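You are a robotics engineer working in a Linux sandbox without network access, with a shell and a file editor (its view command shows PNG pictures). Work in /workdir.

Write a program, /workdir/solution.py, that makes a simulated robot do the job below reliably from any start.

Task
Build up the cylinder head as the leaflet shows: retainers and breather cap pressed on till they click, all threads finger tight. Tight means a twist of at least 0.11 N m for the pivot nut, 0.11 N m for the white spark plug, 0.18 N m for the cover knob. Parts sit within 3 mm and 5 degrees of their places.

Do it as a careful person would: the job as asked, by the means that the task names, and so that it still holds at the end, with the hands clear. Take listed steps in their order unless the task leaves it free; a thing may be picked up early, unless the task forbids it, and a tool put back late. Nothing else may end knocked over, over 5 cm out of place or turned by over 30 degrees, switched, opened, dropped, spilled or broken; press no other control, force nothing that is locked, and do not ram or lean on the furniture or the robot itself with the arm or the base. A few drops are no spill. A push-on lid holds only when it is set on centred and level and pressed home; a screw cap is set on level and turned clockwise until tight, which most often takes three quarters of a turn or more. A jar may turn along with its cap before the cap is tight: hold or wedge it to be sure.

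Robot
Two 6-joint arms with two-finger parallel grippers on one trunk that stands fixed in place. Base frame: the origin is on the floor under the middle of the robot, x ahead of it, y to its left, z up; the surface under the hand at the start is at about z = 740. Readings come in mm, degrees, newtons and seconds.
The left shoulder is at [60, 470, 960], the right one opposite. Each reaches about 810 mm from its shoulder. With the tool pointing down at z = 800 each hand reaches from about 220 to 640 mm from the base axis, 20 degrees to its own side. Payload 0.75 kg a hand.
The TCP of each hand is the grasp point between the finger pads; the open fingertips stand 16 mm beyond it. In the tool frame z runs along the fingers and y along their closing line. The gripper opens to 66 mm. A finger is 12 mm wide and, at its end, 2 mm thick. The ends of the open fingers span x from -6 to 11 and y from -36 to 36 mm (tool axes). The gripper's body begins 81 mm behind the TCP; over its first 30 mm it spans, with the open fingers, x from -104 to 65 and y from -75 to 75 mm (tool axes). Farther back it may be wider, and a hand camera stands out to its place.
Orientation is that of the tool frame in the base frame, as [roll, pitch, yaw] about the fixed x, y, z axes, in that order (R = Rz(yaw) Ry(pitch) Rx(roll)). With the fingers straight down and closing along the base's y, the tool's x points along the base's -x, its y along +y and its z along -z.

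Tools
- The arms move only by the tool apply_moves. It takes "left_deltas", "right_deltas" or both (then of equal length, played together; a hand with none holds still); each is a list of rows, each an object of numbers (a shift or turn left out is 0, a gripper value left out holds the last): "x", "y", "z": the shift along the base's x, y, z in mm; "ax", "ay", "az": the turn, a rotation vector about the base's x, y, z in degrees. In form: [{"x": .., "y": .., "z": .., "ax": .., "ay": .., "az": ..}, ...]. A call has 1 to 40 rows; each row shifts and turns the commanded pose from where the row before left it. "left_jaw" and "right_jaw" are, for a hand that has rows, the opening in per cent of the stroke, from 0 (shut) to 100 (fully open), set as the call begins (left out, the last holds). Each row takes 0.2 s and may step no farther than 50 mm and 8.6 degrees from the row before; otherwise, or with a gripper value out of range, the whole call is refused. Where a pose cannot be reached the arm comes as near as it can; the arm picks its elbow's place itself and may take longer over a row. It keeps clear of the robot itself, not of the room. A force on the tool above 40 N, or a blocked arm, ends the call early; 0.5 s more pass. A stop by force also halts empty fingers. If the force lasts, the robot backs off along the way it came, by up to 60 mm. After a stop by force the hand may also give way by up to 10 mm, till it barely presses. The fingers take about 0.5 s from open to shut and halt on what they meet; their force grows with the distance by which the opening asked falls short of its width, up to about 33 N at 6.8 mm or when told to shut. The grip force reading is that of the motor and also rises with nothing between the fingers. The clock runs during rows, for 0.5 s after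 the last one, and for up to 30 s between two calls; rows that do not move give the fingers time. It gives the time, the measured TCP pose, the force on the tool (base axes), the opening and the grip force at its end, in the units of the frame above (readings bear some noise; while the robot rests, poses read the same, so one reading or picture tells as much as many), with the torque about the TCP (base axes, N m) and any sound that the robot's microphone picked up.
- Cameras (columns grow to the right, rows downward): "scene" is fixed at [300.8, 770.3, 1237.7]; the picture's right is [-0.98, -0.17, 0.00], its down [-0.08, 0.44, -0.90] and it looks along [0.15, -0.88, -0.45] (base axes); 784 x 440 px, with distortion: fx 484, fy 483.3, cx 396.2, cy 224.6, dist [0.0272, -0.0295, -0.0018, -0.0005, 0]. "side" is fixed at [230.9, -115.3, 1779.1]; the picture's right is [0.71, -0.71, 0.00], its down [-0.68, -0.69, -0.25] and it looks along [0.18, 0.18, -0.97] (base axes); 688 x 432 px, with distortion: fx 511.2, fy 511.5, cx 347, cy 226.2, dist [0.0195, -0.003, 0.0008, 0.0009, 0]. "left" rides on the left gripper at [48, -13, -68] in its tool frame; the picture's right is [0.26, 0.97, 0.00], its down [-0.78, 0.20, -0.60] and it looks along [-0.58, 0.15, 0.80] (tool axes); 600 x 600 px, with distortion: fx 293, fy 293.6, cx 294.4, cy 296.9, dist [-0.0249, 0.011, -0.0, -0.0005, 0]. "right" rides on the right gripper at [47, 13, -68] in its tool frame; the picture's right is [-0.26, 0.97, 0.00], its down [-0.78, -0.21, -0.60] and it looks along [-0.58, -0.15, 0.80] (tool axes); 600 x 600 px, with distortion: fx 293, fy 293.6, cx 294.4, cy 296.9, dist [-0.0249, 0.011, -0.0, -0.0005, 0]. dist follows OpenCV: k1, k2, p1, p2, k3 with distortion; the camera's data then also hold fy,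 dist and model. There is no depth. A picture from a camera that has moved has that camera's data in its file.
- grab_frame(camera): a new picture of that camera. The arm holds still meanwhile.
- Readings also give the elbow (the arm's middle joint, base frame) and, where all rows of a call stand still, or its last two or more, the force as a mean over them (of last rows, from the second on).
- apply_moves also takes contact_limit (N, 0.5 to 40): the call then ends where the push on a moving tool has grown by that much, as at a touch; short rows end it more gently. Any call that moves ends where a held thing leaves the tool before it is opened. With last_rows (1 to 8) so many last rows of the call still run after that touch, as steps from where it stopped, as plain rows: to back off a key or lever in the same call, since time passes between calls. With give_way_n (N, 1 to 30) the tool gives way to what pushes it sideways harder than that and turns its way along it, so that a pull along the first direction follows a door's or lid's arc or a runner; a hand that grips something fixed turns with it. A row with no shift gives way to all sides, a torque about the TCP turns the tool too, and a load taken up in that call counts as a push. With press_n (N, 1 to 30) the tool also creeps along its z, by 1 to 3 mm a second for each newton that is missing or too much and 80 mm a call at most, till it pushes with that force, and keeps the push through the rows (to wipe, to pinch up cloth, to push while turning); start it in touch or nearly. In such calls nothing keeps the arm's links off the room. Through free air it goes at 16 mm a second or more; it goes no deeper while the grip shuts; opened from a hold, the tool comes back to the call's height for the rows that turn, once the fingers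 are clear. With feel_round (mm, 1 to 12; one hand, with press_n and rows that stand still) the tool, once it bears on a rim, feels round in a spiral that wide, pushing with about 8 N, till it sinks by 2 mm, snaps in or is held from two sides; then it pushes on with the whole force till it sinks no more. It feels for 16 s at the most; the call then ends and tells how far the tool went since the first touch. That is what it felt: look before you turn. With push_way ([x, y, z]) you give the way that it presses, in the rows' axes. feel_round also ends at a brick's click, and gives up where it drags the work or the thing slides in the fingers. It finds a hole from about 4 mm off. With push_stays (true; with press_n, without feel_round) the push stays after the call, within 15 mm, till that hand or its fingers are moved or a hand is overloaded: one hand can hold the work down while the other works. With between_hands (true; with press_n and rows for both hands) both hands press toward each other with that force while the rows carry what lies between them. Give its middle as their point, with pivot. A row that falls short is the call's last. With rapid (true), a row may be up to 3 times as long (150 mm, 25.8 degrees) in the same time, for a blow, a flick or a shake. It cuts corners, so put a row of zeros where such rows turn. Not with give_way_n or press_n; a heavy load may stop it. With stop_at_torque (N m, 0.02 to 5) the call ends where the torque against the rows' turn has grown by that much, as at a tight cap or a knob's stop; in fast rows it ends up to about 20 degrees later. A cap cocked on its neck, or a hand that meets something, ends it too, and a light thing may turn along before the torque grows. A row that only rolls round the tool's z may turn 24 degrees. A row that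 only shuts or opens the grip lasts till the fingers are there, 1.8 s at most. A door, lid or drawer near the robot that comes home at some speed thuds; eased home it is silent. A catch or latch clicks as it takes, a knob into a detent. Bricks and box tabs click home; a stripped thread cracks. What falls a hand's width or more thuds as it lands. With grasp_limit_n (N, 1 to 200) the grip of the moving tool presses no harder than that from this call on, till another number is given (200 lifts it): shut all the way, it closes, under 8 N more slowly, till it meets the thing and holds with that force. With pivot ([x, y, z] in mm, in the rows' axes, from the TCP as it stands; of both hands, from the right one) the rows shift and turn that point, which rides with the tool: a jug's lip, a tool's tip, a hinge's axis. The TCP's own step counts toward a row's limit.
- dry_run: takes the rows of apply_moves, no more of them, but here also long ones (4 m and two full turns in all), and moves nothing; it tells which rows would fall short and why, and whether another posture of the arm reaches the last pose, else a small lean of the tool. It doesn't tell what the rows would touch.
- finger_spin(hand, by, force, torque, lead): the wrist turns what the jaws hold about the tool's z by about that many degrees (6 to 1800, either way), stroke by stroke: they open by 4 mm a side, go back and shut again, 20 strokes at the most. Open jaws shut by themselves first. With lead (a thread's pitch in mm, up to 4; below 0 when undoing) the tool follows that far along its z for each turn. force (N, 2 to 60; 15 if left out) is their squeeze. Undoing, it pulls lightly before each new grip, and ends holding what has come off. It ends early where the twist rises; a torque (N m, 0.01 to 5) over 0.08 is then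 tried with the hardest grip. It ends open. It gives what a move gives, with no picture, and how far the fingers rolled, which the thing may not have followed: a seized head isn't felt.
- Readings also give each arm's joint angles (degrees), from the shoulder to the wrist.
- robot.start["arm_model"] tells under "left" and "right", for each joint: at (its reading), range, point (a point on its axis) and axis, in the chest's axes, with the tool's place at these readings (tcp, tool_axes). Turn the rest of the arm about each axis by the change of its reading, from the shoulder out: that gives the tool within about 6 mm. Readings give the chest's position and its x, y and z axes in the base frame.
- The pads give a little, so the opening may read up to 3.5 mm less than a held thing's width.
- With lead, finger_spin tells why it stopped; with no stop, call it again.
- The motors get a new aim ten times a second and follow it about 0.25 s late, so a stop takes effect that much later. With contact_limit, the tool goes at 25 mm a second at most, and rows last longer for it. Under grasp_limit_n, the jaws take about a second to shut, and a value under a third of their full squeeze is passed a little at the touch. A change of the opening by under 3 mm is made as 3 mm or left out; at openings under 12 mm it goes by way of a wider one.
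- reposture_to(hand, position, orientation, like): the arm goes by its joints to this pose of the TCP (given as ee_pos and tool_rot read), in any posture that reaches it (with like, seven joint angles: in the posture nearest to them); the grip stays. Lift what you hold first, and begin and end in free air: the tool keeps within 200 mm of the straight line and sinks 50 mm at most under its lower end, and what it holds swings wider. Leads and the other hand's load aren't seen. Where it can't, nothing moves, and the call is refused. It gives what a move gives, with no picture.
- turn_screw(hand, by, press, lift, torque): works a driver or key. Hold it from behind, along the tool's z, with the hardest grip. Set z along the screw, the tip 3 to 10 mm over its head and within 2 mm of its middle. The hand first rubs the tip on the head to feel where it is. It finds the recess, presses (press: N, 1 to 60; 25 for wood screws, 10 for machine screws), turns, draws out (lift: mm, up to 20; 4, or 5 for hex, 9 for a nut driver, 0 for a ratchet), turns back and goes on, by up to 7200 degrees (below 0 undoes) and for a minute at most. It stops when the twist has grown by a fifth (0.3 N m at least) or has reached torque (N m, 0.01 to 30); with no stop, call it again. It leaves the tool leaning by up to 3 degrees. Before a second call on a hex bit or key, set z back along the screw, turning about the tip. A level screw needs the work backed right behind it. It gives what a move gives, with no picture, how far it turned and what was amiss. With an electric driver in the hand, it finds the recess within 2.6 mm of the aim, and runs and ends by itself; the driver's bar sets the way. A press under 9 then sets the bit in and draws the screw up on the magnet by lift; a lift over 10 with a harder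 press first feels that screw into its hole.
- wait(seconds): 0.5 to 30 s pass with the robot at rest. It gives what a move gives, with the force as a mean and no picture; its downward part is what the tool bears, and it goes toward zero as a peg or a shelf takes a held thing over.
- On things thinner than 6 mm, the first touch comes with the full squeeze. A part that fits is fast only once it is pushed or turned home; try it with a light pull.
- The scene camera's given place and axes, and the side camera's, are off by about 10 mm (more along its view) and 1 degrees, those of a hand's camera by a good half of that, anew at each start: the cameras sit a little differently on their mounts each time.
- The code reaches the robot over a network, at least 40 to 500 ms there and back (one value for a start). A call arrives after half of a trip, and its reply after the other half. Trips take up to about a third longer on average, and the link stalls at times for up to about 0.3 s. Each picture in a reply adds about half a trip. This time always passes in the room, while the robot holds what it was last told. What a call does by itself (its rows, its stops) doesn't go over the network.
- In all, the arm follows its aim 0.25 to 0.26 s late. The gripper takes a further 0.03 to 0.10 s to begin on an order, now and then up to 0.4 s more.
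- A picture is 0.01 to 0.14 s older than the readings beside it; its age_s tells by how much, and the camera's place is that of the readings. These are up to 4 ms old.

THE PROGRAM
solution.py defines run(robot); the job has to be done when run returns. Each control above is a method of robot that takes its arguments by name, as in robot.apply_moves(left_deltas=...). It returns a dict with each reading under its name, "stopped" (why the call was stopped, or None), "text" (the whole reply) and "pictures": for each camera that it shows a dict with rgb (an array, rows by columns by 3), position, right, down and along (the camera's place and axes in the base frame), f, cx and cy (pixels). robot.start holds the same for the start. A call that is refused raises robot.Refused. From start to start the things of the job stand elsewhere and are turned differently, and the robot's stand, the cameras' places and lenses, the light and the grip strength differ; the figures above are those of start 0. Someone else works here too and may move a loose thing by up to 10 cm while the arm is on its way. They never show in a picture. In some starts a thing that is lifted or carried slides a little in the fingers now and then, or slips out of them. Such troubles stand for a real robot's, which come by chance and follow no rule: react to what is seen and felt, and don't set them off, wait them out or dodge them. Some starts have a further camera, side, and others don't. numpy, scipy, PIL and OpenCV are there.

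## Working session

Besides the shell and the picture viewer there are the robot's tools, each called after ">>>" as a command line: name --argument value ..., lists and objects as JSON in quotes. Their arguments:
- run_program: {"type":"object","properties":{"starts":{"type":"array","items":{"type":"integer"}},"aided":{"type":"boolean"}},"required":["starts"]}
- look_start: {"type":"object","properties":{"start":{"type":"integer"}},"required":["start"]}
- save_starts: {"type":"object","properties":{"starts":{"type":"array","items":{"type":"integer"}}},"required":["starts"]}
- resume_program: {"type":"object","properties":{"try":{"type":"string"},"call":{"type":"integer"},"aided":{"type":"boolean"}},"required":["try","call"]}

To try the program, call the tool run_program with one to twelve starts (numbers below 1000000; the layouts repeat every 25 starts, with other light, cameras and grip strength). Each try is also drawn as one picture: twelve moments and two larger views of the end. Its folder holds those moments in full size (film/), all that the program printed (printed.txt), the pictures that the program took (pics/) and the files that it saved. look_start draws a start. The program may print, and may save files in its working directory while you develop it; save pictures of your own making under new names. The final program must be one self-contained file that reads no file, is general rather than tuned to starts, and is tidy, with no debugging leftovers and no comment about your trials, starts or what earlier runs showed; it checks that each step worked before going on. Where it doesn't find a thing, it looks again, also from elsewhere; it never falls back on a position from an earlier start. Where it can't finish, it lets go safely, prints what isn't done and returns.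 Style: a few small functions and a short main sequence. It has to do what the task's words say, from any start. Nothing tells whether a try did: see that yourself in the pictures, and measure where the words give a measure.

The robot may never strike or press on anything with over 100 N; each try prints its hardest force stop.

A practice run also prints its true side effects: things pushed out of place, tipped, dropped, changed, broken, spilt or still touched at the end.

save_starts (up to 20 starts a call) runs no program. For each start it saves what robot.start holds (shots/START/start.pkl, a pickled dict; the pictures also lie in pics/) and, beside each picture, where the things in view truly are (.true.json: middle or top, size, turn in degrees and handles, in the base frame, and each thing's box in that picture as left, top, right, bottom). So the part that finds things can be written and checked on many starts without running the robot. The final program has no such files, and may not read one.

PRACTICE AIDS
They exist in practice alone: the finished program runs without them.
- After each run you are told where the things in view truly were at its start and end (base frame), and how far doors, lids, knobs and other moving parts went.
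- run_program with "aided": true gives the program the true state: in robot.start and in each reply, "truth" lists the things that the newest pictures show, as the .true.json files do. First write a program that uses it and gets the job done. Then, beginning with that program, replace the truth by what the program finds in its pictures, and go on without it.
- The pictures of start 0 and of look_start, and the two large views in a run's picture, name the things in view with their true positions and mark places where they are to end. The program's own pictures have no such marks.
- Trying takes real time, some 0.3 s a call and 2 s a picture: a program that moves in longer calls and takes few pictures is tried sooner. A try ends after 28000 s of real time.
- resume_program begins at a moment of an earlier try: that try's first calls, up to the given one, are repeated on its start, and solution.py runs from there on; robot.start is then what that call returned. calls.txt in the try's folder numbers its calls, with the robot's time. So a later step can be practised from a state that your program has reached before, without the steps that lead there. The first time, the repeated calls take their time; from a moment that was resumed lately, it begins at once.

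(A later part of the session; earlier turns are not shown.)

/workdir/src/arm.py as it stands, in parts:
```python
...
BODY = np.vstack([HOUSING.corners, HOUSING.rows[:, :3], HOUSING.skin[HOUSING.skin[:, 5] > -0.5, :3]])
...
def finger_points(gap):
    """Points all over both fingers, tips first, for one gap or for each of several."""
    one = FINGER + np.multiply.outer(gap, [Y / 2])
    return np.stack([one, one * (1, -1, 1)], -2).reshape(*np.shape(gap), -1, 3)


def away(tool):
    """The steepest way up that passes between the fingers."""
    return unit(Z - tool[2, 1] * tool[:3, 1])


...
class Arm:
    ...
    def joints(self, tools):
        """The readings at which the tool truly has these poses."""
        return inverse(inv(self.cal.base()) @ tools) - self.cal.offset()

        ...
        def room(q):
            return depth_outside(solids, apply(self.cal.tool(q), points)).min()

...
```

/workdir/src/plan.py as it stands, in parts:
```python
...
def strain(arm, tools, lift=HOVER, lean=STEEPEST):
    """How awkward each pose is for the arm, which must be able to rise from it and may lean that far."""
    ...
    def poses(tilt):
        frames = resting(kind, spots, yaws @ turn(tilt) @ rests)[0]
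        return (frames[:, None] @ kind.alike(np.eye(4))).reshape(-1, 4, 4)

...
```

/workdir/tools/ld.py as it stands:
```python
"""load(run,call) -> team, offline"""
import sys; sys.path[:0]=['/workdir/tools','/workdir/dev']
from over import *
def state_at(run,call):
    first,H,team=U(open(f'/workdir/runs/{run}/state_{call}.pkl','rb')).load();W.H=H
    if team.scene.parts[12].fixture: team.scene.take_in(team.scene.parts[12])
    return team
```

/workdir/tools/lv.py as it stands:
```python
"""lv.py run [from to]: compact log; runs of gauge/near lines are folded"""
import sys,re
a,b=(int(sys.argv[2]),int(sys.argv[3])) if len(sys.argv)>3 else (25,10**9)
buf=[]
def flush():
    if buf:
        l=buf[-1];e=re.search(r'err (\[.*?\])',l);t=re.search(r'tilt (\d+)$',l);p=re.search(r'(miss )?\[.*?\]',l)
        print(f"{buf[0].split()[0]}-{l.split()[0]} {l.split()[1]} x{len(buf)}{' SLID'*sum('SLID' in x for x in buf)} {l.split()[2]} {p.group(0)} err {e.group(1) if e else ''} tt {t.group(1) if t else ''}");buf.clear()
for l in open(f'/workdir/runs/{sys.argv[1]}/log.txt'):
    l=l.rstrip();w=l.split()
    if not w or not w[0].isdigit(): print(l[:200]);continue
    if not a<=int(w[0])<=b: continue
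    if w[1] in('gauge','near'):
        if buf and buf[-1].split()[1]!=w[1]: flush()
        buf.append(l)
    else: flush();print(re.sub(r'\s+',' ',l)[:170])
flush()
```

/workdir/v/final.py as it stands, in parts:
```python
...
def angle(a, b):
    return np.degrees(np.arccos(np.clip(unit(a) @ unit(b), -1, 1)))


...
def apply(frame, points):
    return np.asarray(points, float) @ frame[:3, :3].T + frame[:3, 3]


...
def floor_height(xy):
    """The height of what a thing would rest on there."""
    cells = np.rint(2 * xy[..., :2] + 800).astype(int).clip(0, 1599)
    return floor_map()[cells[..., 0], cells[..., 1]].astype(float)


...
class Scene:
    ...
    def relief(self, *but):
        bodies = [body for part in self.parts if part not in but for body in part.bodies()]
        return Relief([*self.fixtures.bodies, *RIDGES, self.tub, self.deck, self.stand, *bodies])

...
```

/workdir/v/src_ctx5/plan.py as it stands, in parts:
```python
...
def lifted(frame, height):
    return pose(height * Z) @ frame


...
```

```bash
cd /workdir && python3 tools/lv.py 028_start133 1019 1195 | cut -c1-200; python3 tools/lv.py 028_start141 1128 1240 | cut -c1-200
```

```text
1019 tight [-54.4 -0.3 77.9] tilt 0.3 yaw -119 0.91 True |true [-54.1 0.8 120. ] err [-0.4 -1.3 -3.5] yaw -56 tilt 0
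1019 == gasket#11 placed=False t=1659 real=4016 cpu=286
1019 plan gasket right cost 20 lean 9 w 9 gap 21.0 final True tilt 9
1021 confirm [ -74.3 -165.5 8. ] tilt 0.0 yaw -180 0.50 |true [ -76.6 -164.1 10. ] err [ 2.3 -1.4 0. ] yaw 3 tilt 0
1023-1025 near x2 0.83 miss [-0.   0.8 -0. ] err [ 1.8 -1.8 -0. ] tt 0
1028-1028 gauge x1 0.83/1 [ -74.3 -165.3   49.4] err [ 2.2 -2.3 -0.6] tt 1
1028 == gasket#11 placed=False t=1675 real=4040 cpu=291
1028 !! SETBACK gasket the gasket can't be put there as it is held F [0.5, -0.9, -5.6] T [0.07, -0.1, -0.01] gap 7.4
1030 == gasket#11 placed=False t=1677 real=4043 cpu=291
1032-1032 gauge x1 0.82/1 [ -74.7 -165.3   49. ] err [ 2.8 -2.4 -1. ] tt 1
1032 !! SETBACK gasket the gasket can't be put there as it is held F [-0.2, -0.7, -0.8] T [0.03, 0.03, 0.01] gap 7.4
1033 == gasket#11 placed=False t=1681 real=4049 cpu=292
1035-1041 gauge x4 0.80/1 [  11.8 -243.9    1.7] err [ 3.7 -0.8 -1.3] tt 2
1041 lower -1 0 0.79
1043 aside [ 11.7 -243.9 0. ] tilt 0.0 yaw 90 0.50 |true [ 8.1 -243.2 5. ] err [ 3.7 -0.8 -3. ] yaw -87 tilt 2
1043 == gasket#11 placed=False t=1694 real=4074 cpu=295
1043 plan gasket right cost 37 lean 9 w 9 gap 16.0 final True tilt 9
1045 confirm [ 12.1 -244.5 0. ] tilt 0.0 yaw 90 0.45 |true [ 8.1 -243.2 2. ] err [ 4. -1.3 0. ] yaw -87 tilt 0
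1047-1051 near x3 0.72 miss [-0.3  0.9 -0.4] err [ 3.5 -0.5  0. ] tt 0
1054-1054 gauge x1 0.80/1 [  14.3 -242.1   40.6] err [ 4.  -0.7 -0.4] tt 0
1054 == gasket#11 placed=False t=1713 real=4106 cpu=305
1054 !! SETBACK gasket the gasket can't be put there as it is held F [3.7, 2.6, -4.1] T [-0.02, 0.15, -0.12] gap 7.4
1055 == gasket#11 placed=False t=1715 real=4108 cpu=305
1057-1057 gauge x1 0.78/1 [  14.6 -242.    40.8] err [ 3.3 -0.6 -0.2] tt 0
1057 !! SETBACK gasket the gasket can't be put there as it is held F [-0.6, 0.4, -1.0] T [-0.03, -0.05, 0.01] gap 7.4
1058 == gasket#11 placed=False t=1718 real=4113 cpu=306
1060-1064 gauge x3 0.81/1 [  79.8 -314.8    6.3] err [ 5.6  0.2 -1.7] tt 5
1066 weak look right 0.6333333333333333
1066-1066 gauge x1 0.78/1 [  80.8 -314.5    2.2] err [ 5.6  0.5 -1.8] tt 4
1066 lower -1 0 2.05
1068 aside [ 80.8 -314.5 0. ] tilt 0.0 yaw 90 0.45 |true [ 75.2 -315. 6. ] err [ 5.6 0.5 -4. ] yaw -87 tilt 4
1068 == gasket#11 placed=False t=1731 real=4142 cpu=308
1068 plan gasket right cost 36 lean 9 w 9 gap 21.0 final True tilt 9
1070 weak look right 0.5
1070 confirm [ 80.7 -314.2 0. ] tilt 0.0 yaw 90 0.44 |true [ 75.2 -315. 2. ] err [5.5 0.8 0. ] yaw -87 tilt 0
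1072 weak look right 0.5
1072-1072 near x1 0.87 miss [ 2.  -0.5 -1.9] err [5.8 0.6 0. ] tt 0
1074 weak look right 0.5
1074-1074 near x1 0.82 miss [-1.3 -1.3 -2.6] err [5.7 0.6 0. ] tt 0
1076 weak look right 0.5
1076-1076 near x1 0.81 miss [-0.4 -0.1 -0.1] err [5.7 0.1 0. ] tt 0
1079 weak look right 0.5
1079-1079 gauge x1 0.73/1 [  82.2 -313.9   38.5] err [ 5.8  0.1 -1.5] tt 0
1079 == gasket#11 placed=False t=1747 real=4171 cpu=315
1079 !! SETBACK gasket the gasket can't be put there as it is held F [1.0, 0.3, -4.5] T [0.08, -0.04, -0.1] gap 7.4
1080 == gasket#11 placed=False t=1748 real=4172 cpu=315
1082 weak look right 0.5
1082-1082 gauge x1 0.73/1 [  82.7 -313.8   38.6] err [ 6.3  0.2 -1.4] tt 0
1083 watch left [-206. 42.6 98. ]
1086-1104 gauge x7 0.86/2 [ 18.2   1.8 113.3] err [ 0.6 -0.1 -1.8] tt 12
1104 lower 0.5 0 4.86
1104 caught [ 60.8 -0.2 129.1] roll -43.9 F [0.0, -0.4, 3.3] T [-0.03, 0.15, -0.07] gap 7.4 [ 18.2 1.8 113.3]
1107-1122 gauge x6 0.80/2 [ 16.5   0.5 112.1] err [ 0.1  0.6 -1. ] tt 12
1122 lower 0.5 0 4.89
1125-1125 gauge x1 0.87/2 [ 15.4   0.9 109.5] err [-0.1 -0.  -1.5] tt 12
1125 lower 3.89 2.5 2.11
1128-1128 gauge x1 0.86/2 [ 15.3   1.2 108.7] err [ 0.8  0.2 -1.4] tt 11
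1128 lower 0 2.5 1.81
1133 inspect 0.97 False [ 14.5 0.7 101.8] tilt 5.4 yaw 2 |true [ 15.1 0.9 105. ] err [-0.8 -0.3 -1.3] yaw 4 tilt 5
1141 inspect 0.88 False [ 14.9 0.7 102.2] tilt 4.4 yaw 2 |true [ 15.1 0.9 105. ] err [-0.3 -0.2 -0.8] yaw 4 tilt 5
1141 !! SETBACK gasket the gasket does not sit right F [-6.4, 9.2, -1.4] T [0.12, 0.03, 0.06] gap 66.0
1143 == gasket#11 placed=False t=1826 real=4345 cpu=330
1143 plan gasket right cost 56 lean 9 w 9 gap 19.543615903098555 final True tilt 14
1146 confirm [ 14.6 0.8 102.2] tilt 4.8 yaw 2 0.44 |true [ 15.1 0.9 105. ] err [-0.7 -0.2 -0.8] yaw 4 tilt 5
1148-1158 near x6 0.81 miss [-0.5 -1.5 -2.3] err [-0.7  0.4 -0.8] tt 5
1159 !! SETBACK gasket the fingers did not close on the gasket F [-6.1, -5.0, 8.0] T [-0.14, 0.02, -0.1] gap 0.0
1162 == gasket#11 placed=False t=1856 real=4416 cpu=338
1162 plan gasket right cost 56 lean 45 w 9 gap 21.790067540481097 final True tilt 51
1165 confirm [19.3 0.9 95.9] tilt 0.6 yaw -178 0.44 |true [ 18.1 0.7 100. ] err [ 1.1 0.1 -2.1] yaw 4 tilt 0
1165 plan gasket right cost 68 lean -27 w 9 gap 22.973480424802744 final True tilt 34
1167 confirm [18. 2. 96.] tilt 1.1 yaw -179 0.44 |true [ 18.1 0.7 100. ] err [-0.2 1.3 -2. ] yaw 4 tilt 0
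1169-1181 near x7 0.93 miss [-1.3 -0.5 -2.5] err [-1.   2.3 -2. ] tt 0
1184 !! SETBACK gasket stopped in row 4 (right hand): the held thing left the tool; the commanded pose is now the measured one F [-1.6, -0.8, 0.0] T [0.07, -0.03, -0.08] 
1186 == gasket#11 placed=False t=1906 real=4532 cpu=358
1187 == gasket#11 placed=False t=1907 real=4534 cpu=358
1194 inspect 0.86 True [17.7 -0.1 97.6] tilt 0.7 yaw 1 |true [ 18. -0.3 100. ] err [-0.4 0.1 -0.4] yaw 4 tilt 0
1194 == cover#12 placed=False t=1928 real=4558 cpu=362
1194 plan cover right cost 12 lean 18 w 35 gap 47.5 final True tilt 18
1128 tight [-53.5 0.2 81.8] tilt 0.2 yaw -74 0.79 True |true [-54. 0.9 120. ] err [ 0.4 -0.7 0.4] yaw -73 tilt 0
1128 == gasket#11 placed=False t=2019 real=4252 cpu=296
1128 plan gasket right cost 25 lean 9 w 9 gap 21.0 final True tilt 9
1130 confirm [ -74.3 -165.9 8. ] tilt 0.0 yaw -180 0.48 |true [ -76.8 -165.4 10. ] err [ 2.5 -0.5 0. ] yaw 1 tilt 0
1132-1134 near x2 0.68 miss [ 0.6 -0.2 -0.5] err [ 2.1 -0.4  0. ] tt 0
1137-1137 gauge x1 0.71/1 [ -74.7 -165.5   48.9] err [ 2.1 -0.1 -0.1] tt 1
1137 == gasket#11 placed=False t=2036 real=4277 cpu=301
1137 !! SETBACK gasket the gasket can't be put there as it is held F [-0.8, -1.3, -5.6] T [0.1, -0.05, 0.02] gap 7.4
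1138 == gasket#11 placed=False t=2038 real=4279 cpu=301
1140-1140 gauge x1 0.74/1 [ -75.  -165.3   49.2] err [ 1.8  0.1 -0.8] tt 1
1140 !! SETBACK gasket the gasket can't be put there as it is held F [-0.7, -0.1, 0.6] T [0.06, -0.02, -0.04] gap 7.4
1141 == gasket#11 placed=False t=2042 real=4285 cpu=302
1143-1149 gauge x4 0.87/1 [ -20.7 -315.5    0.9] err [ 5.4 -0.2 -1.1] tt 1
1149 lower -1 0 0.06
1151 aside [ -20.6 -315.5 0. ] tilt 0.0 yaw 179 0.48 |true [ -26. -315.3 4. ] err [ 5.4 -0.2 -2. ] yaw 1 tilt 1
1151 == gasket#11 placed=False t=2056 real=4309 cpu=304
1151 plan gasket right cost 38 lean 9 w 9 gap 21.0 final True tilt 9
1153 confirm [ -20.5 -315.2 0. ] tilt 0.0 yaw -0 0.53 |true [ -26. -315.3 2. ] err [5.5 0. 0. ] yaw 1 tilt 0
1155-1157 near x2 0.84 miss [ 0.5 -0.5  0.3] err [ 5.1 -0.6  0. ] tt 0
1160-1160 gauge x1 0.73/1 [ -20.3 -314.2   41.2] err [ 4.6 -0.9  0.2] tt 0
1160 == gasket#11 placed=False t=2076 real=4340 cpu=314
1160 !! SETBACK gasket the gasket can't be put there as it is held F [-1.3, 0.5, -6.1] T [0.08, -0.11, 0.03] gap 7.4
1162 == gasket#11 placed=False t=2079 real=4343 cpu=314
1164-1164 gauge x1 0.62/1 [ -21.2 -313.8   41.3] err [ 4.7 -0.6 -0.7] tt 0
1164 !! SETBACK gasket the gasket can't be put there as it is held F [-0.8, 0.0, -0.9] T [0.04, -0.06, -0.02] gap 7.4
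1165 == gasket#11 placed=False t=2083 real=4350 cpu=315
1167-1173 gauge x4 0.77/1 [-139.9   -4.9    0.9] err [-0.6  0.2 -0.1] tt 1
1173 lower -1 0 0.52
1175 aside [-139.9 -4.9 0. ] tilt 0.0 yaw -180 0.53 |true [-139.3 -5.1 3. ] err [-0.6 0.2 -1. ] yaw 1 tilt 1
1175 == gasket#11 placed=False t=2101 real=4381 cpu=319
1175 plan gasket right cost 38 lean 9 w 9 gap 16.0 final True tilt 9
1177 confirm [-139.6 -4.9 0. ] tilt 0.0 yaw -180 0.47 |true [-139.2 -4.1 2. ] err [-0.4 -0.8 0. ] yaw 1 tilt 0
1179-1183 near x3 0.80 miss [ 0.7 -0.3  0.1] err [-0.7 -1.4  0. ] tt 0
1186-1186 gauge x1 0.61/1 [-141.4   -4.6   38.9] err [-1.2 -0.5 -0.1] tt 0
1186 == gasket#11 placed=False t=2120 real=4416 cpu=328
1186 !! SETBACK gasket the gasket can't be put there as it is held F [-1.1, 0.3, -4.4] T [0.1, 0.0, -0.09] gap 7.4
1188 == gasket#11 placed=False t=2123 real=4420 cpu=328
1190-1190 gauge x1 0.63/1 [-141.3   -5.6   39.6] err [-1.1 -1.5 -0.4] tt 0
1190 !! SETBACK gasket the gasket can't be put there as it is held F [-0.7, -1.6, -0.3] T [0.13, -0.02, 0.04] gap 7.4
1191 == gasket#11 placed=False t=2127 real=4426 cpu=329
1193-1199 gauge x4 0.72/1 [   0.6 -264.5    0.9] err [ 3.8  0.5 -0.1] tt 1
1199 lower -1 0 0.04
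1201 aside [ 0.6 -264.5 0. ] tilt 0.0 yaw 120 0.47 |true [ -3.3 -265. 3. ] err [ 3.8 0.5 -1. ] yaw -59 tilt 1
1201 == gasket#11 placed=False t=2144 real=4453 cpu=333
1201 plan gasket right cost 38 lean 18 w 9 gap 24.44749728536567 final True tilt 18
1203 confirm [ 1.3 -265.5 0. ] tilt 0.0 yaw -60 0.52 |true [ -3.3 -266. 2. ] err [4.6 0.5 0. ] yaw -59 tilt 0
1205-1207 near x2 0.89 miss [ 0.9 -0.4  0.4] err [4.8 0.3 0. ] tt 0
1210-1210 gauge x1 SLID 0.65/1 [   7.  -266.2   34.8] err [ 1.1  1.3 -2.2] tt 10
1210 == gasket#11 placed=False t=2164 real=4482 cpu=340
1211 watch left [-66.4 199.3 97.9]
1214-1229 gauge x6 SLID 0.84/2 [ 19.4   0.8 108.2] err [ 0.7  0.5 -0.8] tt 11
1229 lower 0.5 0 1.3
1232-1232 gauge x1 0.83/2 [ 19.1   0.6 108.1] err [ 0.5  0.2 -1. ] tt 11
1232 lower 0 0.0 0.91
1237 inspect 0.92 True [17.9 0. 98. ] tilt 0.5 yaw -179 |true [ 18. 0.4 100. ] err [-0.2 -0.4 0. ] yaw -178 tilt 0
1237 == cover#12 placed=False t=2202 real=4563 cpu=348
1237 plan cover right cost 12 lean 18 w 35 gap 47.5 final True tilt 18
1240 confirm [ 121.6 -285.2 0.4] tilt 0.3 yaw -91 0.46 |true [ 116. -287.2 33. ] err [ 5.4 2.1 -0.1] yaw -90 tilt 0
```

```bash
cd /workdir && cat > tools/why.py <<'E'
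"""why.py run:call ...: why the held part can't be put there"""
import sys; sys.path[:0]=['/workdir/tools']
from ld import *
import plan as PL
for a in sys.argv[1:]:
    run,c=a.split(':');run='028_start'+run if len(run)<5 else run
    cs=sorted(int(f.split('_')[-1][:-4]) for f in glob.glob(f'/workdir/runs/{run}/state_*.pkl'));c=max(k for k in cs if k<=int(c))
    t=state_at(run,c);arm=t.active;part=arm.held;ends=arm.ends
    if ends.poses is None: print(a,'no ends saved');continue
    R=arm.scene.relief(part);T=ends.poses@inv(arm.hold);tilt=angle(T[:,:3,2],-Z);q=arm.joints(T);hi=arm.joints(lifted(T,ends.lift))
    st=strain(arm,T,ends.lift,ends.lean);print(a,c,part.kind.name,'final',ends.final,'n',len(T),'finite strain',np.isfinite(st).sum(),'gap',arm.gap)
    k=np.argsort(np.where(np.isfinite(st),st,1e3+np.maximum(LIMITS[:,0]-np.minimum(q,hi),np.maximum(q,hi)-LIMITS[:,1]).max(1)+(tilt-ends.lean).clip(0)))[:3]
    for i in k:
        pts=apply(T[i],finger_points(arm.gap+5));way=away(T[i])
        print('   strain %.0f tilt %.0f'%(st[i],tilt[i]),q[i].round(),hi[i].round(),'touch %.1f'%R.room(pts),'up',[round(float(R.room(pts+h*way)),1) for h in(6,15,40)],'body %.1f'%R.room(apply(T[i],BODY)),'floor %.1f'%(pts[:,2]-floor_height(pts)).min(), 'onward',np.isfinite(sum(np.roll(strain(arm,T,0),-j) for j in(1,2,3)))[i] if ends.turning else '')
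E
python3 tools/why.py 133:1028 133:1054 141:1137 141:1186 125:114 133:137 141:73 141:495 141:598 144:361 149:455
```

```text
133:1028 1028 gasket final True n 2 finite strain 0 gap 7.4
   strain inf tilt 14 [ 51.  68.  12. -15.  96. 137.] [ 51.  61.  12. -15. 103. 136.] touch -1.5 up [1.5, 3.0, 12.0] body 24.0 floor 16.7 onward 
   strain inf tilt 14 [ 48.  53.  40.  12.  91. -44.] [ 48.  60.  12.  13. 111. -39.] touch 0.0 up [3.0, 4.5, 12.0] body 24.0 floor 16.7 onward 
133:1054 1054 gasket final True n 2 finite strain 0 gap 7.4
   strain inf tilt 14 [ 51.  67.  12. -15.  96. 138.] [ 51.  61.  12. -15. 102. 136.] touch 0.7 up [1.5, 4.5, 12.0] body 24.0 floor 19.0 onward 
   strain inf tilt 14 [ 48.  54.  37.  12.  93. -43.] [ 48.  60.  12.  14. 112. -39.] touch 0.7 up [3.0, 4.5, 12.0] body 24.0 floor 19.0 onward 
141:1137 1137 gasket final True n 2 finite strain 0 gap 7.4
   strain inf tilt 15 [ 49.  68.  12. -13.  98. 138.] [ 49.  61.  12. -14. 104. 136.] touch 1.2 up [3.0, 4.5, 12.0] body 24.0 floor 16.6 onward 
   strain inf tilt 15 [ 45.  54.  37.  16.  92. -44.] [ 45.  60.  12.  17. 111. -39.] touch 0.0 up [1.5, 3.0, 12.0] body 24.0 floor 16.6 onward 
141:1186 1186 gasket final True n 2 finite strain 0 gap 7.4
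   strain inf tilt 15 [ 49.  67.  12. -13.  99. 138.] [ 49.  61.  12. -14. 105. 136.] touch 0.0 up [3.0, 4.5, 12.0] body 24.0 floor 17.4 onward 
   strain inf tilt 15 [ 44.  53.  40.  17.  91. -45.] [ 44.  60.  12.  18. 111. -39.] touch -1.2 up [1.5, 4.5, 12.0] body 24.0 floor 17.4 onward 
125:114 111 valve spring final True n 24 finite strain 0 gap 17.8
   strain inf tilt 1 [-49.  69.  12.   1.  99. -51.] [-49.  65.  12.   1. 103. -51.] touch 0.0 up [4.3, 4.5, 12.0] body 24.0 floor 4.0 onward 
   strain inf tilt 1 [-49.  69.  12.   1.  99. -36.] [-49.  65.  12.   1. 104. -36.] touch 0.0 up [1.5, 4.5, 7.5] body 24.0 floor 4.0 onward 
   strain inf tilt 1 [-49.  69.  12.   1.  99. -21.] [-49.  65.  12.   1. 104. -21.] touch 0.0 up [0.0, 1.5, 4.5] body 24.0 floor 4.0 onward 
133:137 134 valve spring final True n 24 finite strain 0 gap 18.4
   strain inf tilt 6 [-55.  69.  12.   2.  94. -53.] [-55.  64.  12.   2.  98. -53.] touch 1.0 up [4.5, 6.5, 9.7] body 24.0 floor 5.2 onward 
   strain inf tilt 6 [-54.  69.  12.   0.  93. -38.] [-54.  64.  12.   0.  98. -38.] touch 0.0 up [2.7, 4.5, 7.5] body 24.0 floor 5.2 onward 
   strain inf tilt 6 [-54.  69.  12.  -2.  93. -23.] [-54.  64.  12.  -2.  98. -23.] touch 1.5 up [1.5, 1.5, 4.5] body 24.0 floor 5.2 onward 
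141:73 73 valve spring final True n 24 finite strain 2 gap 17.9
   strain 4 tilt 4 [50. 56. 36.  2. 84. -9.] [50. 59. 20.  2. 97. -9.] touch -23.9 up [-17.9, -8.9, 3.0] body 24.0 floor 6.1 onward 
   strain 5 tilt 4 [50. 56. 36.  1. 84.  6.] [50. 59. 20.  1. 97.  6.] touch -1.5 up [-1.5, -0.1, 3.6] body 24.0 floor 6.1 onward 
   strain inf tilt 4 [ 49.  56.  35.   3.  85. -25.] [ 49.  60.  18.   3.  98. -24.] touch -1.5 up [-1.5, 0.0, 3.0] body 24.0 floor 6.1 onward 
141:495 495 rocker arm final True n 1 finite strain 0 gap 17.2
   strain inf tilt 45 [-65.  63.  28.  45.  75. -74.] [-65.  65.  17.  43.  82. -68.] touch 4.5 up [4.5, 4.5, 21.9] body 24.0 floor 30.9 onward 
141:598 598 pivot nut final True n 24 finite strain 2 gap 13.3
   strain 6 tilt 15 [-50.  55.  30.   0.  81.   7.] [-50.  56.  23.   0.  87.   7.] touch 4.5 up [7.0, 16.0, 24.0] body 24.0 floor 50.0 onward False
   strain 6 tilt 15 [-52.  55.  30.   5.  81. -10.] [-52.  56.  23.   5.  87.  -9.] touch 4.5 up [7.0, 16.0, 24.0] body 24.0 floor 50.0 onward False
   strain inf tilt 15 [-54.  65.  11.  12.  94. -40.] [-54.  63.  11.  12.  96. -40.] touch 4.5 up [7.0, 16.0, 24.0] body 24.0 floor 50.0 onward True
144:361 361 rocker arm final True n 1 finite strain 0 gap 14.6
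   strain inf tilt 36 [  19.   49.   51.   15.  112. -156.] [  19.   47.   47.   15.  118. -155.] touch 4.5 up [4.8, 12.0, 23.3] body 24.0 floor 32.3 onward 
149:455 455 pivot nut final True n 24 finite strain 0 gap 15.7
   strain inf tilt 58 [-54.  53.  51. -44.  28.  58.] [-54.  52.  49. -40.  30.  54.] touch 4.5 up [6.5, 15.5, 24.0] body 24.0 floor 49.5 onward False
   strain inf tilt 58 [-63.  52.  54.  42.  22. -43.] [-63.  51.  52.  38.  24. -39.] touch 4.5 up [6.5, 15.5, 24.0] body 24.0 floor 49.5 onward False
   strain inf tilt 58 [-67.  58.  42.  54.  40. -61.] [-67.  57.  40.  51.  42. -58.] touch 4.5 up [6.5, 15.5, 24.0] body 24.0 floor 49.5 onward False
```

```bash
cd /workdir && python3 tools/lv.py 028_start125 92 193 | cut -c1-200;  python3 tools/lv.py 028_start133 58 140 | cut -c1-200
```

```text
92 inspect 0.94 True [-3.8 20.5 96.3] tilt 0.3 yaw -29 |true [ -3.9 20.2 107. ] err [ 0.1 0.3 -0.2] yaw 166 tilt 0
92 == spring#1 placed=False t=222 real=610 cpu=85
92 plan spring left cost 8 lean 18 w 19 gap 31.0 final True tilt 18
94 confirm [-156.1 -70.8 21. ] tilt 180.0 yaw -7 0.71 |true [-157.8 -68.8 11. ] err [ 1.7 -1.9 -0.5] yaw -23 tilt 0
96-100 near x3 1.00 miss [ 0.4 -0.9  1.4] err [ 2.  -2.1 -0.5] tt 0
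103-103 gauge x1 0.77/1 [-156.1  -69.4   37.2] err [ 2.4 -2.6 -1.3] tt 1
103 == spring#1 placed=False t=240 real=643 cpu=88
104 watch right None
105-109 gauge x3 SLID SLID 1.00/1 [ -7.  -15.  128.4] err [-0.2 -1.5  0.5] tt 8
109 !! SETBACK spring a pose is out of reach F [19.3, -22.6, -3.1] T [-0.19, -0.25, 0.1] gap 17.8
111 == spring#1 placed=False t=253 real=673 cpu=90
114-114 gauge x1 1.00/1 [ -8.6 -11.7 137.1] err [-1.8  0.7  1.3] tt 8
114 !! SETBACK spring the valve spring can't be put there as it is held F [-2.5, 4.2, -4.2] T [-0.08, -0.04, -0.07] gap 17.8
116 == spring#1 placed=False t=259 real=685 cpu=91
119-121 gauge x2 1.00/1 [ 37.4 337.2  44.4] err [-6.2  0.8  3.9] tt 7
123 weak look left 0.5
123-123 gauge x1 1.00/1 [ 41.  334.6   9.2] err [-5.5  1.3  3.7] tt 7
125 weak look left 0.5
125-125 gauge x1 1.00/1 [ 40.8 335.    5.5] err [-5.7  1.8  4. ] tt 7
125 lower -1 0 5.26
128 aside [ 41.2 334.9 0. ] tilt 0.0 yaw 60 0.71 |true [ 46.5 333. 12. ] err [-5.3 1.8 -1.5] yaw 82 tilt 7
128 == spring#1 placed=False t=278 real=725 cpu=93
128 plan spring left cost 14 lean 18 w 19 gap 31.0 final True tilt 18
130 confirm [ 41.5 335.7 0. ] tilt 0.0 yaw 139 0.65 |true [ 46.4 332. 11. ] err [-4.9 3.7 -0.5] yaw 82 tilt 0
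132-132 near x1 1.00 miss [ 0.7  1.5 -2.2] err [-4.9  3.7 -0.5] tt 0
134 weak look left 0.5
134-134 near x1 1.00 miss [ 0.5  0.7 -0.4] err [-4.1  4.1 -0.5] tt 0
137-137 gauge x1 0.98/1 [ 42.6 335.9  41.3] err [-5.1  3.6 -0.2] tt 0
137 == spring#1 placed=False t=291 real=748 cpu=96
138 watch right None
139-147 gauge x5 SLID SLID 1.00/1 [ -5.5 -18.7 122.3] err [-0.4  0.3 -0.3] tt 9
147 lower 27.5 0 25.13
147 !! SETBACK spring a pose is out of reach F [-11.6, 13.4, -1.3] T [-0.02, -0.09, 0.08] gap 17.8
149 == spring#1 placed=False t=311 real=796 cpu=99
152-152 gauge x1 0.96/1 [-13.7  -8.4 133.3] err [-1.3  0.8  1.6] tt 8
152 !! SETBACK spring the valve spring can't be put there as it is held F [14.9, -15.5, -0.3] T [0.05, 0.08, 0.04] gap 17.8
153 == spring#1 placed=False t=317 real=809 cpu=100
155-162 gauge x4 SLID 1.00/1 [-159.7   75.4    6. ] err [-3.7 -0.2  4.4] tt 6
162 lower -1 0 4.9
165 aside [-160.8 74.4 0. ] tilt 0.0 yaw 0 0.65 |true [-157.3 75.3 12. ] err [-3.5 -0.9 -1.5] yaw 56 tilt 6
165 == spring#1 placed=False t=336 real=854 cpu=102
165 plan spring right cost 13 lean 27 w 19 gap 31.0 final True tilt 27
168 confirm [-157.9 74.9 0. ] tilt 0.0 yaw 162 0.69 |true [-158.3 75.4 11. ] err [ 0.4 -0.5 -0.5] yaw 56 tilt 0
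170-172 near x2 1.00 miss [ 0.8 -0.9 -0.3] err [ 1.  -0.6 -0.5] tt 0
175-175 gauge x1 0.90/1 [-157.9   73.6   35.3] err [ 0.5 -0.6 -1.3] tt 1
175 == spring#1 placed=False t=357 real=887 cpu=106
176 watch left None
177-181 gauge x3 0.86/1 [ -3.6 -19.9 127.3] err [ 0.8  1.  -0.2] tt 1
181 lower 27.5 0 31.08
183-183 gauge x1 0.85/1 [ -5.  -21.4 123.8] err [ 1.5  1.5 -0.7] tt 1
183 lower 30.08 2.5 27.54
185-185 gauge x1 0.95/1 [ -4.  -20.5 104.1] err [ 1.3  1.2 -0.4] tt 1
185 lower 9.54 2.5 8.04
187-187 gauge x1 0.87/1 [ -3.1 -19.2  97.3] err [ 1.1  1.6 -0.2] tt 2
187 lower 0 2.5 1.21
189-189 gauge x1 0.72/1 [ -3.2 -19.3  96.5] err [ 1.   1.4 -1. ] tt 2
189 lower 0 2.5 0.4
193 inspect 0.95 True [ -4. -19.3 98.4] tilt 3.0 yaw 45 |true [ -4. -19.8 107. ] err [0. 0. 1.9] yaw 70 tilt 0
193 == retainer#2 placed=False t=380 real=955 cpu=109
193 plan retainer left cost 7 lean 9 w 20 gap 32.4 final True tilt 9
58 survey
58 spring [-66.9 137. 0. ] tilt 0.0 yaw 162 0.64
58 spring [-159.9 151.3 0. ] tilt 0.0 yaw 180 0.51
58 retainer [-112.6 -55.7 -0. ] tilt 0.0 yaw 135 0.62
58 retainer [117. 171.1 0.2] tilt 4.9 yaw 30 0.41
58 arm [159.7 72.1 -10.1] tilt 0.0 yaw 112 0.64
58 arm [-55.7 184.5 -0. ] tilt 0.0 yaw -178 0.62
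58 nut [-121.8 347.4 0. ] tilt 0.0 yaw 172 0.52
58 nut None 0.36
58 plug [ 47.4 -107. 10.6] tilt 89.0 yaw -6 0.44
58 gasket [ -74.4 -165.9 8. ] tilt 0.0 yaw 0 0.50
58 cover [ -34.8 -346.8 0.5] tilt 0.7 yaw 65 0.51
58 knob [ 90. -250.7 2.8] tilt 90.2 yaw -2 0.43
58 cap [ 157.2 -110.1 -0.5] tilt 89.7 yaw 153 0.52
58 == spring#0 placed=False t=136 real=441 cpu=78
58 plan spring left cost 9 lean 9 w 19 gap 31.0 final True tilt 9
61 confirm [-66.5 136.4 0. ] tilt 0.0 yaw -152 0.69 |true [-65. 135.6 11. ] err [-1.5 0.8 -0.5] yaw -153 tilt 0
63-65 near x2 0.95 miss [-0.4  0.   0.4] err [-1.6  0.8 -0.5] tt 0
68-68 gauge x1 0.78/1 [-68.  137.8  38.3] err [-1.1  1.  -1.2] tt 0
68 == spring#0 placed=False t=177 real=499 cpu=81
69 watch right None
70-84 gauge x8 SLID 0.87/1 [ -4.9  20.5 127.7] err [-0.7  1.2  0.1] tt 5
84 lower 27.5 0 30.66
86-86 gauge x1 0.97/1 [ -5.5  22.7 120.6] err [-0.4  1.3  1.1] tt 4
86 lower 29.66 2.5 23.69
88-88 gauge x1 SLID 0.90/1 [ -6.3  22.8 106.9] err [-2.3  2.   4.1] tt 8
88 lower 5.69 2.5 8.98
88 !! SETBACK spring a pose is out of reach F [15.5, -19.0, 3.3] T [0.05, -0.02, 0.08] gap 18.4
90 == spring#0 placed=False t=202 real=585 cpu=84
93-93 gauge x1 0.94/1 [ -6.6  22.4 136.4] err [-2.7  1.8  3.6] tt 8
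94 watch right None
95-105 gauge x6 0.99/1 [ -5.4  21.8 125.9] err [0.7 0.5 4.4] tt 6
105 lower 27.5 0 29.72
107-107 gauge x1 0.97/1 [ -5.2  21.1 112. ] err [1.  0.7 4.5] tt 6
107 lower 11.72 0.0 15.76
109-109 gauge x1 0.93/1 [ -4.1  20.8 101.7] err [1.1 0.6 4.2] tt 5
109 lower 0 0.0 5.46
111-111 gauge x1 0.91/1 [ -3.6  20.4 101.7] err [0.5 0.2 4.2] tt 5
111 lower 0 0.0 5.6
113-113 gauge x1 0.96/1 [ -3.7  20.3 101.6] err [0.5 1.1 4.1] tt 5
113 lower 0 2.5 5.43
115-115 gauge x1 0.91/1 [ -3.4  20.3 101. ] err [0.9 0.2 3.5] tt 1
115 lower 0 5.0 4.76
119 inspect 1.00 True [-4.5 19.3 98.7] tilt 1.4 yaw -180 |true [ -4. 19.2 107. ] err [-0.4 0.2 2.2] yaw 74 tilt 0
119 == spring#1 placed=False t=232 real=667 cpu=89
119 plan spring left cost 11 lean 18 w 19 gap 31.0 final True tilt 18
121 confirm [-160.9 149.8 0. ] tilt 0.0 yaw -120 0.64 |true [-158.3 150.5 11. ] err [-2.6 -0.7 -0.5] yaw -133 tilt 0
123-125 near x2 1.00 miss [-1.1  0.4  0.1] err [-3.3 -0.8 -0.5] tt 0
128-128 gauge x1 1.00/1 [-161.4  149.8   41.1] err [-2.8 -0.6 -0.4] tt 1
128 == spring#1 placed=False t=246 real=690 cpu=91
129 watch right None
130-132 gauge x2 SLID 1.00/1 [ -2.2 -20.8 139.8] err [-0.1  1.3 -1. ] tt 1
132 !! SETBACK spring a pose is out of reach F [2.3, -4.0, 3.6] T [0.16, 0.0, 0.03] gap 18.4
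134 == spring#1 placed=False t=257 real=708 cpu=93
137-137 gauge x1 1.00/1 [ -2.8 -20.4 139.6] err [ 0.4  1.6 -0.2] tt 1
137 !! SETBACK spring the valve spring can't be put there as it is held F [-7.7, 11.0, -2.7] T [-0.1, -0.03, -0.08] gap 18.4
138 == spring#1 placed=False t=261 real=717 cpu=94
```

```bash
cd /workdir && grep "^10[3-9] .*gauge\|^13[7-9] .*gauge\|^14[0-7] .*gauge" runs/028_start125/log.txt | cut -c1-190; grep "^\(6[89]\|7[0-9]\|8[0-8]\|12[89]\|13[0-2]\) .*gauge" runs/028_start133/log.txt | cut -c1-190; python3 tools/over.py 028_start125 170 2.4 5 103 105 107 109 137 139 141 143 028_start133:68 70 72 74 128 130 132
```

```text
103   gauge 0.77/1  [-156.1  -69.4   37.2] tilt 1.3 yaw -51 dhold [ 0.  0. -0.] [0. 0. 0.] gap 18.2 |true [-158.7  -66.8   49. ] err [ 2.4 -2.6 -1.3] yaw -24 tilt 1
105   gauge 0.87/1  [ -4.  -15.3 144.8] tilt 0.9 yaw -29 dhold [-0.3  0.2 -0.2] [ 0.2 -0.1  0. ] gap 18.2 |true [ -3.8 -14.8 156. ] err [-0.3 -0.6 -0.8] yaw -2 tilt 2
107   gauge 0.93/1 SLID [ -2.4 -19.  133.1] tilt 8.6 yaw -30 dhold [-0. -0.  0.] [0. 0. 0.] gap 18.2 |true [ -3.  -18.9 143. ] err [-1.   0.1  0.5] yaw -3 tilt 2
109   gauge 1.00/1 SLID [ -7.  -15.  128.4] tilt 14.7 yaw -29 dhold [ 0. -0. -0.] [0. 0. 0.] gap 17.8 |true [ -8.6 -11.6 138. ] err [-0.2 -1.5  0.5] yaw -8 tilt 8
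137   gauge 0.98/1  [ 42.6 335.9  41.3] tilt 2.2 yaw 29 dhold [ 0. -0.  0.] [0. 0. 0.] gap 17.8 |true [ 47.4 332.   52. ] err [-5.1  3.6 -0.2] yaw 82 tilt 0
139   gauge 0.79/1  [ -3.5 -20.6 148.1] tilt 0.9 yaw -44 dhold [-0.1  0.1 -0. ] [ 0.2 -0.1 -0. ] gap 17.8 |true [ -4.  -19.8 161. ] err [ 0.4 -0.7 -2.4] yaw 8 tilt 2
141   gauge 1.00/1 SLID [ -2.5 -19.5 132.9] tilt 6.3 yaw -45 dhold [0. 0. 0.] [0. 0. 0.] gap 17.8 |true [ -4.  -18.8 145. ] err [ 0.5 -0.3 -1.7] yaw 8 tilt 2
143   gauge 0.91/1  [ -4.2 -18.6 133.9] tilt 0.3 yaw -45 dhold [0.1 0.  0.1] [ 0.   0.1 -0. ] gap 17.8 |true [ -4.9 -17.8 146. ] err [ 0.7 -0.8 -1.6] yaw 8 tilt 8
145   gauge 0.98/1  [ -4.3 -19.3 137.3] tilt 0.9 yaw -45 dhold [0.1 0.  0.1] [-0.1 -0.  -0. ] gap 17.8 |true [ -5.  -18.8 149. ] err [ 0.6 -0.4 -1.2] yaw 7 tilt 8
147   gauge 1.00/1 SLID [ -5.5 -18.7 122.3] tilt 8.4 yaw -45 dhold [ 0. -0.  0.] [0. 0. 0.] gap 17.8 |true [ -5.9 -17.7 133. ] err [-0.4  0.3 -0.3] yaw 7 tilt 9
68   gauge 0.78/1  [-68.  137.8  38.3] tilt 1.0 yaw -48 dhold [-0.  0.  0.] [0. 0. 0.] gap 18.4 |true [-66.9 136.7  50. ] err [-1.1  1.  -1.2] yaw -153 tilt 0
70   gauge 0.91/1 SLID [ -4.6  20.9 151.2] tilt 8.9 yaw -30 dhold [-0.  0.  0.] [0. 0. 0.] gap 18.4 |true [ -4.9  20.3 161. ] err [-1.1  1.4  0.6] yaw -135 tilt 1
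72   gauge 0.91/1  [ -6.5  23.8 127.4] tilt 6.2 yaw -30 dhold [ 0.3 -0.   0.1] [-0.1 -0.7 -0. ] gap 18.4 |true [ -6.8  23.4 138. ] err [-0.4  1.3 -0.2] yaw -135 tilt 5
74   gauge 0.97/1  [ -6.7  24.  122.1] tilt 5.6 yaw -30 dhold [ 0.5 -0.1  0.2] [-0.1 -0.5  0. ] gap 18.4 |true [ -6.8  23.4 132. ] err [-0.6  1.4  0.6] yaw -135 tilt 4
76   gauge 0.87/1  [ -9.9  27.6 132.6] tilt 5.6 yaw -30 dhold [ 1.  -0.   0.4] [-0.1 -1.3 -0. ] gap 18.4 |true [ -9.6  27.5 142. ] err [-1.   0.9  1. ] yaw -136 tilt 3
78   gauge 0.90/1  [ -9.9  28.7 130.9] tilt 5.1 yaw -30 dhold [ 1.  -0.   0.4] [-0.1 -1.4 -0. ] gap 18.4 |true [ -9.5  28.5 141. ] err [-1.   0.9  0.3] yaw -135 tilt 3
80   gauge 0.90/1  [ -8.8  25.7 130.2] tilt 6.0 yaw -30 dhold [ 1.1 -0.1  0.4] [-0.2 -1.4 -0. ] gap 18.4 |true [ -8.7  25.5 140. ] err [-0.8  1.1  0.6] yaw -135 tilt 3
82   gauge 0.97/1  [ -9.1  26.  129.5] tilt 5.6 yaw -30 dhold [ 1.1 -0.1  0.4] [-0.2 -1.1  0. ] gap 18.4 |true [ -8.7  25.5 139. ] err [-1.1  1.4  0.9] yaw -135 tilt 3
84   gauge 0.87/1  [ -4.9  20.5 127.7] tilt 7.1 yaw -30 dhold [0.9 0.  0.4] [-0. -1. -0.] gap 18.4 |true [ -4.9  20.3 138. ] err [-0.7  1.2  0.1] yaw -135 tilt 5
86   gauge 0.97/1  [ -5.5  22.7 120.6] tilt 6.4 yaw -30 dhold [ 1.1 -0.1  0.4] [-0.2 -0.9 -0. ] gap 18.4 |true [ -5.8  22.3 130. ] err [-0.4  1.3  1.1] yaw -135 tilt 4
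88   gauge 0.90/1 SLID [ -6.3  22.8 106.9] tilt 13.2 yaw -29 dhold [-0.  0.  0.] [0. 0. 0.] gap 18.4 |true [ -5.8  22.3 113. ] err [-2.3  2.   4.1] yaw -135 tilt 8
128   gauge 1.00/1  [-161.4  149.8   41.1] tilt 1.2 yaw -166 dhold [0. 0. 0.] [0. 0. 0.] gap 18.4 |true [-158.3  150.5   52. ] err [-2.8 -0.6 -0.4] yaw -135 tilt 1
130   gauge 0.85/1  [ -3.6 -17.2 152.1] tilt 0.3 yaw -45 dhold [-0.6  0.1 -0.4] [0.2 0.2 0. ] gap 18.4 |true [ -3.9 -17.8 163. ] err [ 0.3  0.6 -0.4] yaw -14 tilt 1
132   gauge 1.00/1 SLID [ -2.2 -20.8 139.8] tilt 12.9 yaw -45 dhold [0. 0. 0.] [0. 0. 0.] gap 18.4 |true [ -4.1 -20.8 151. ] err [-0.1  1.3 -1. ] yaw -14 tilt 1
```

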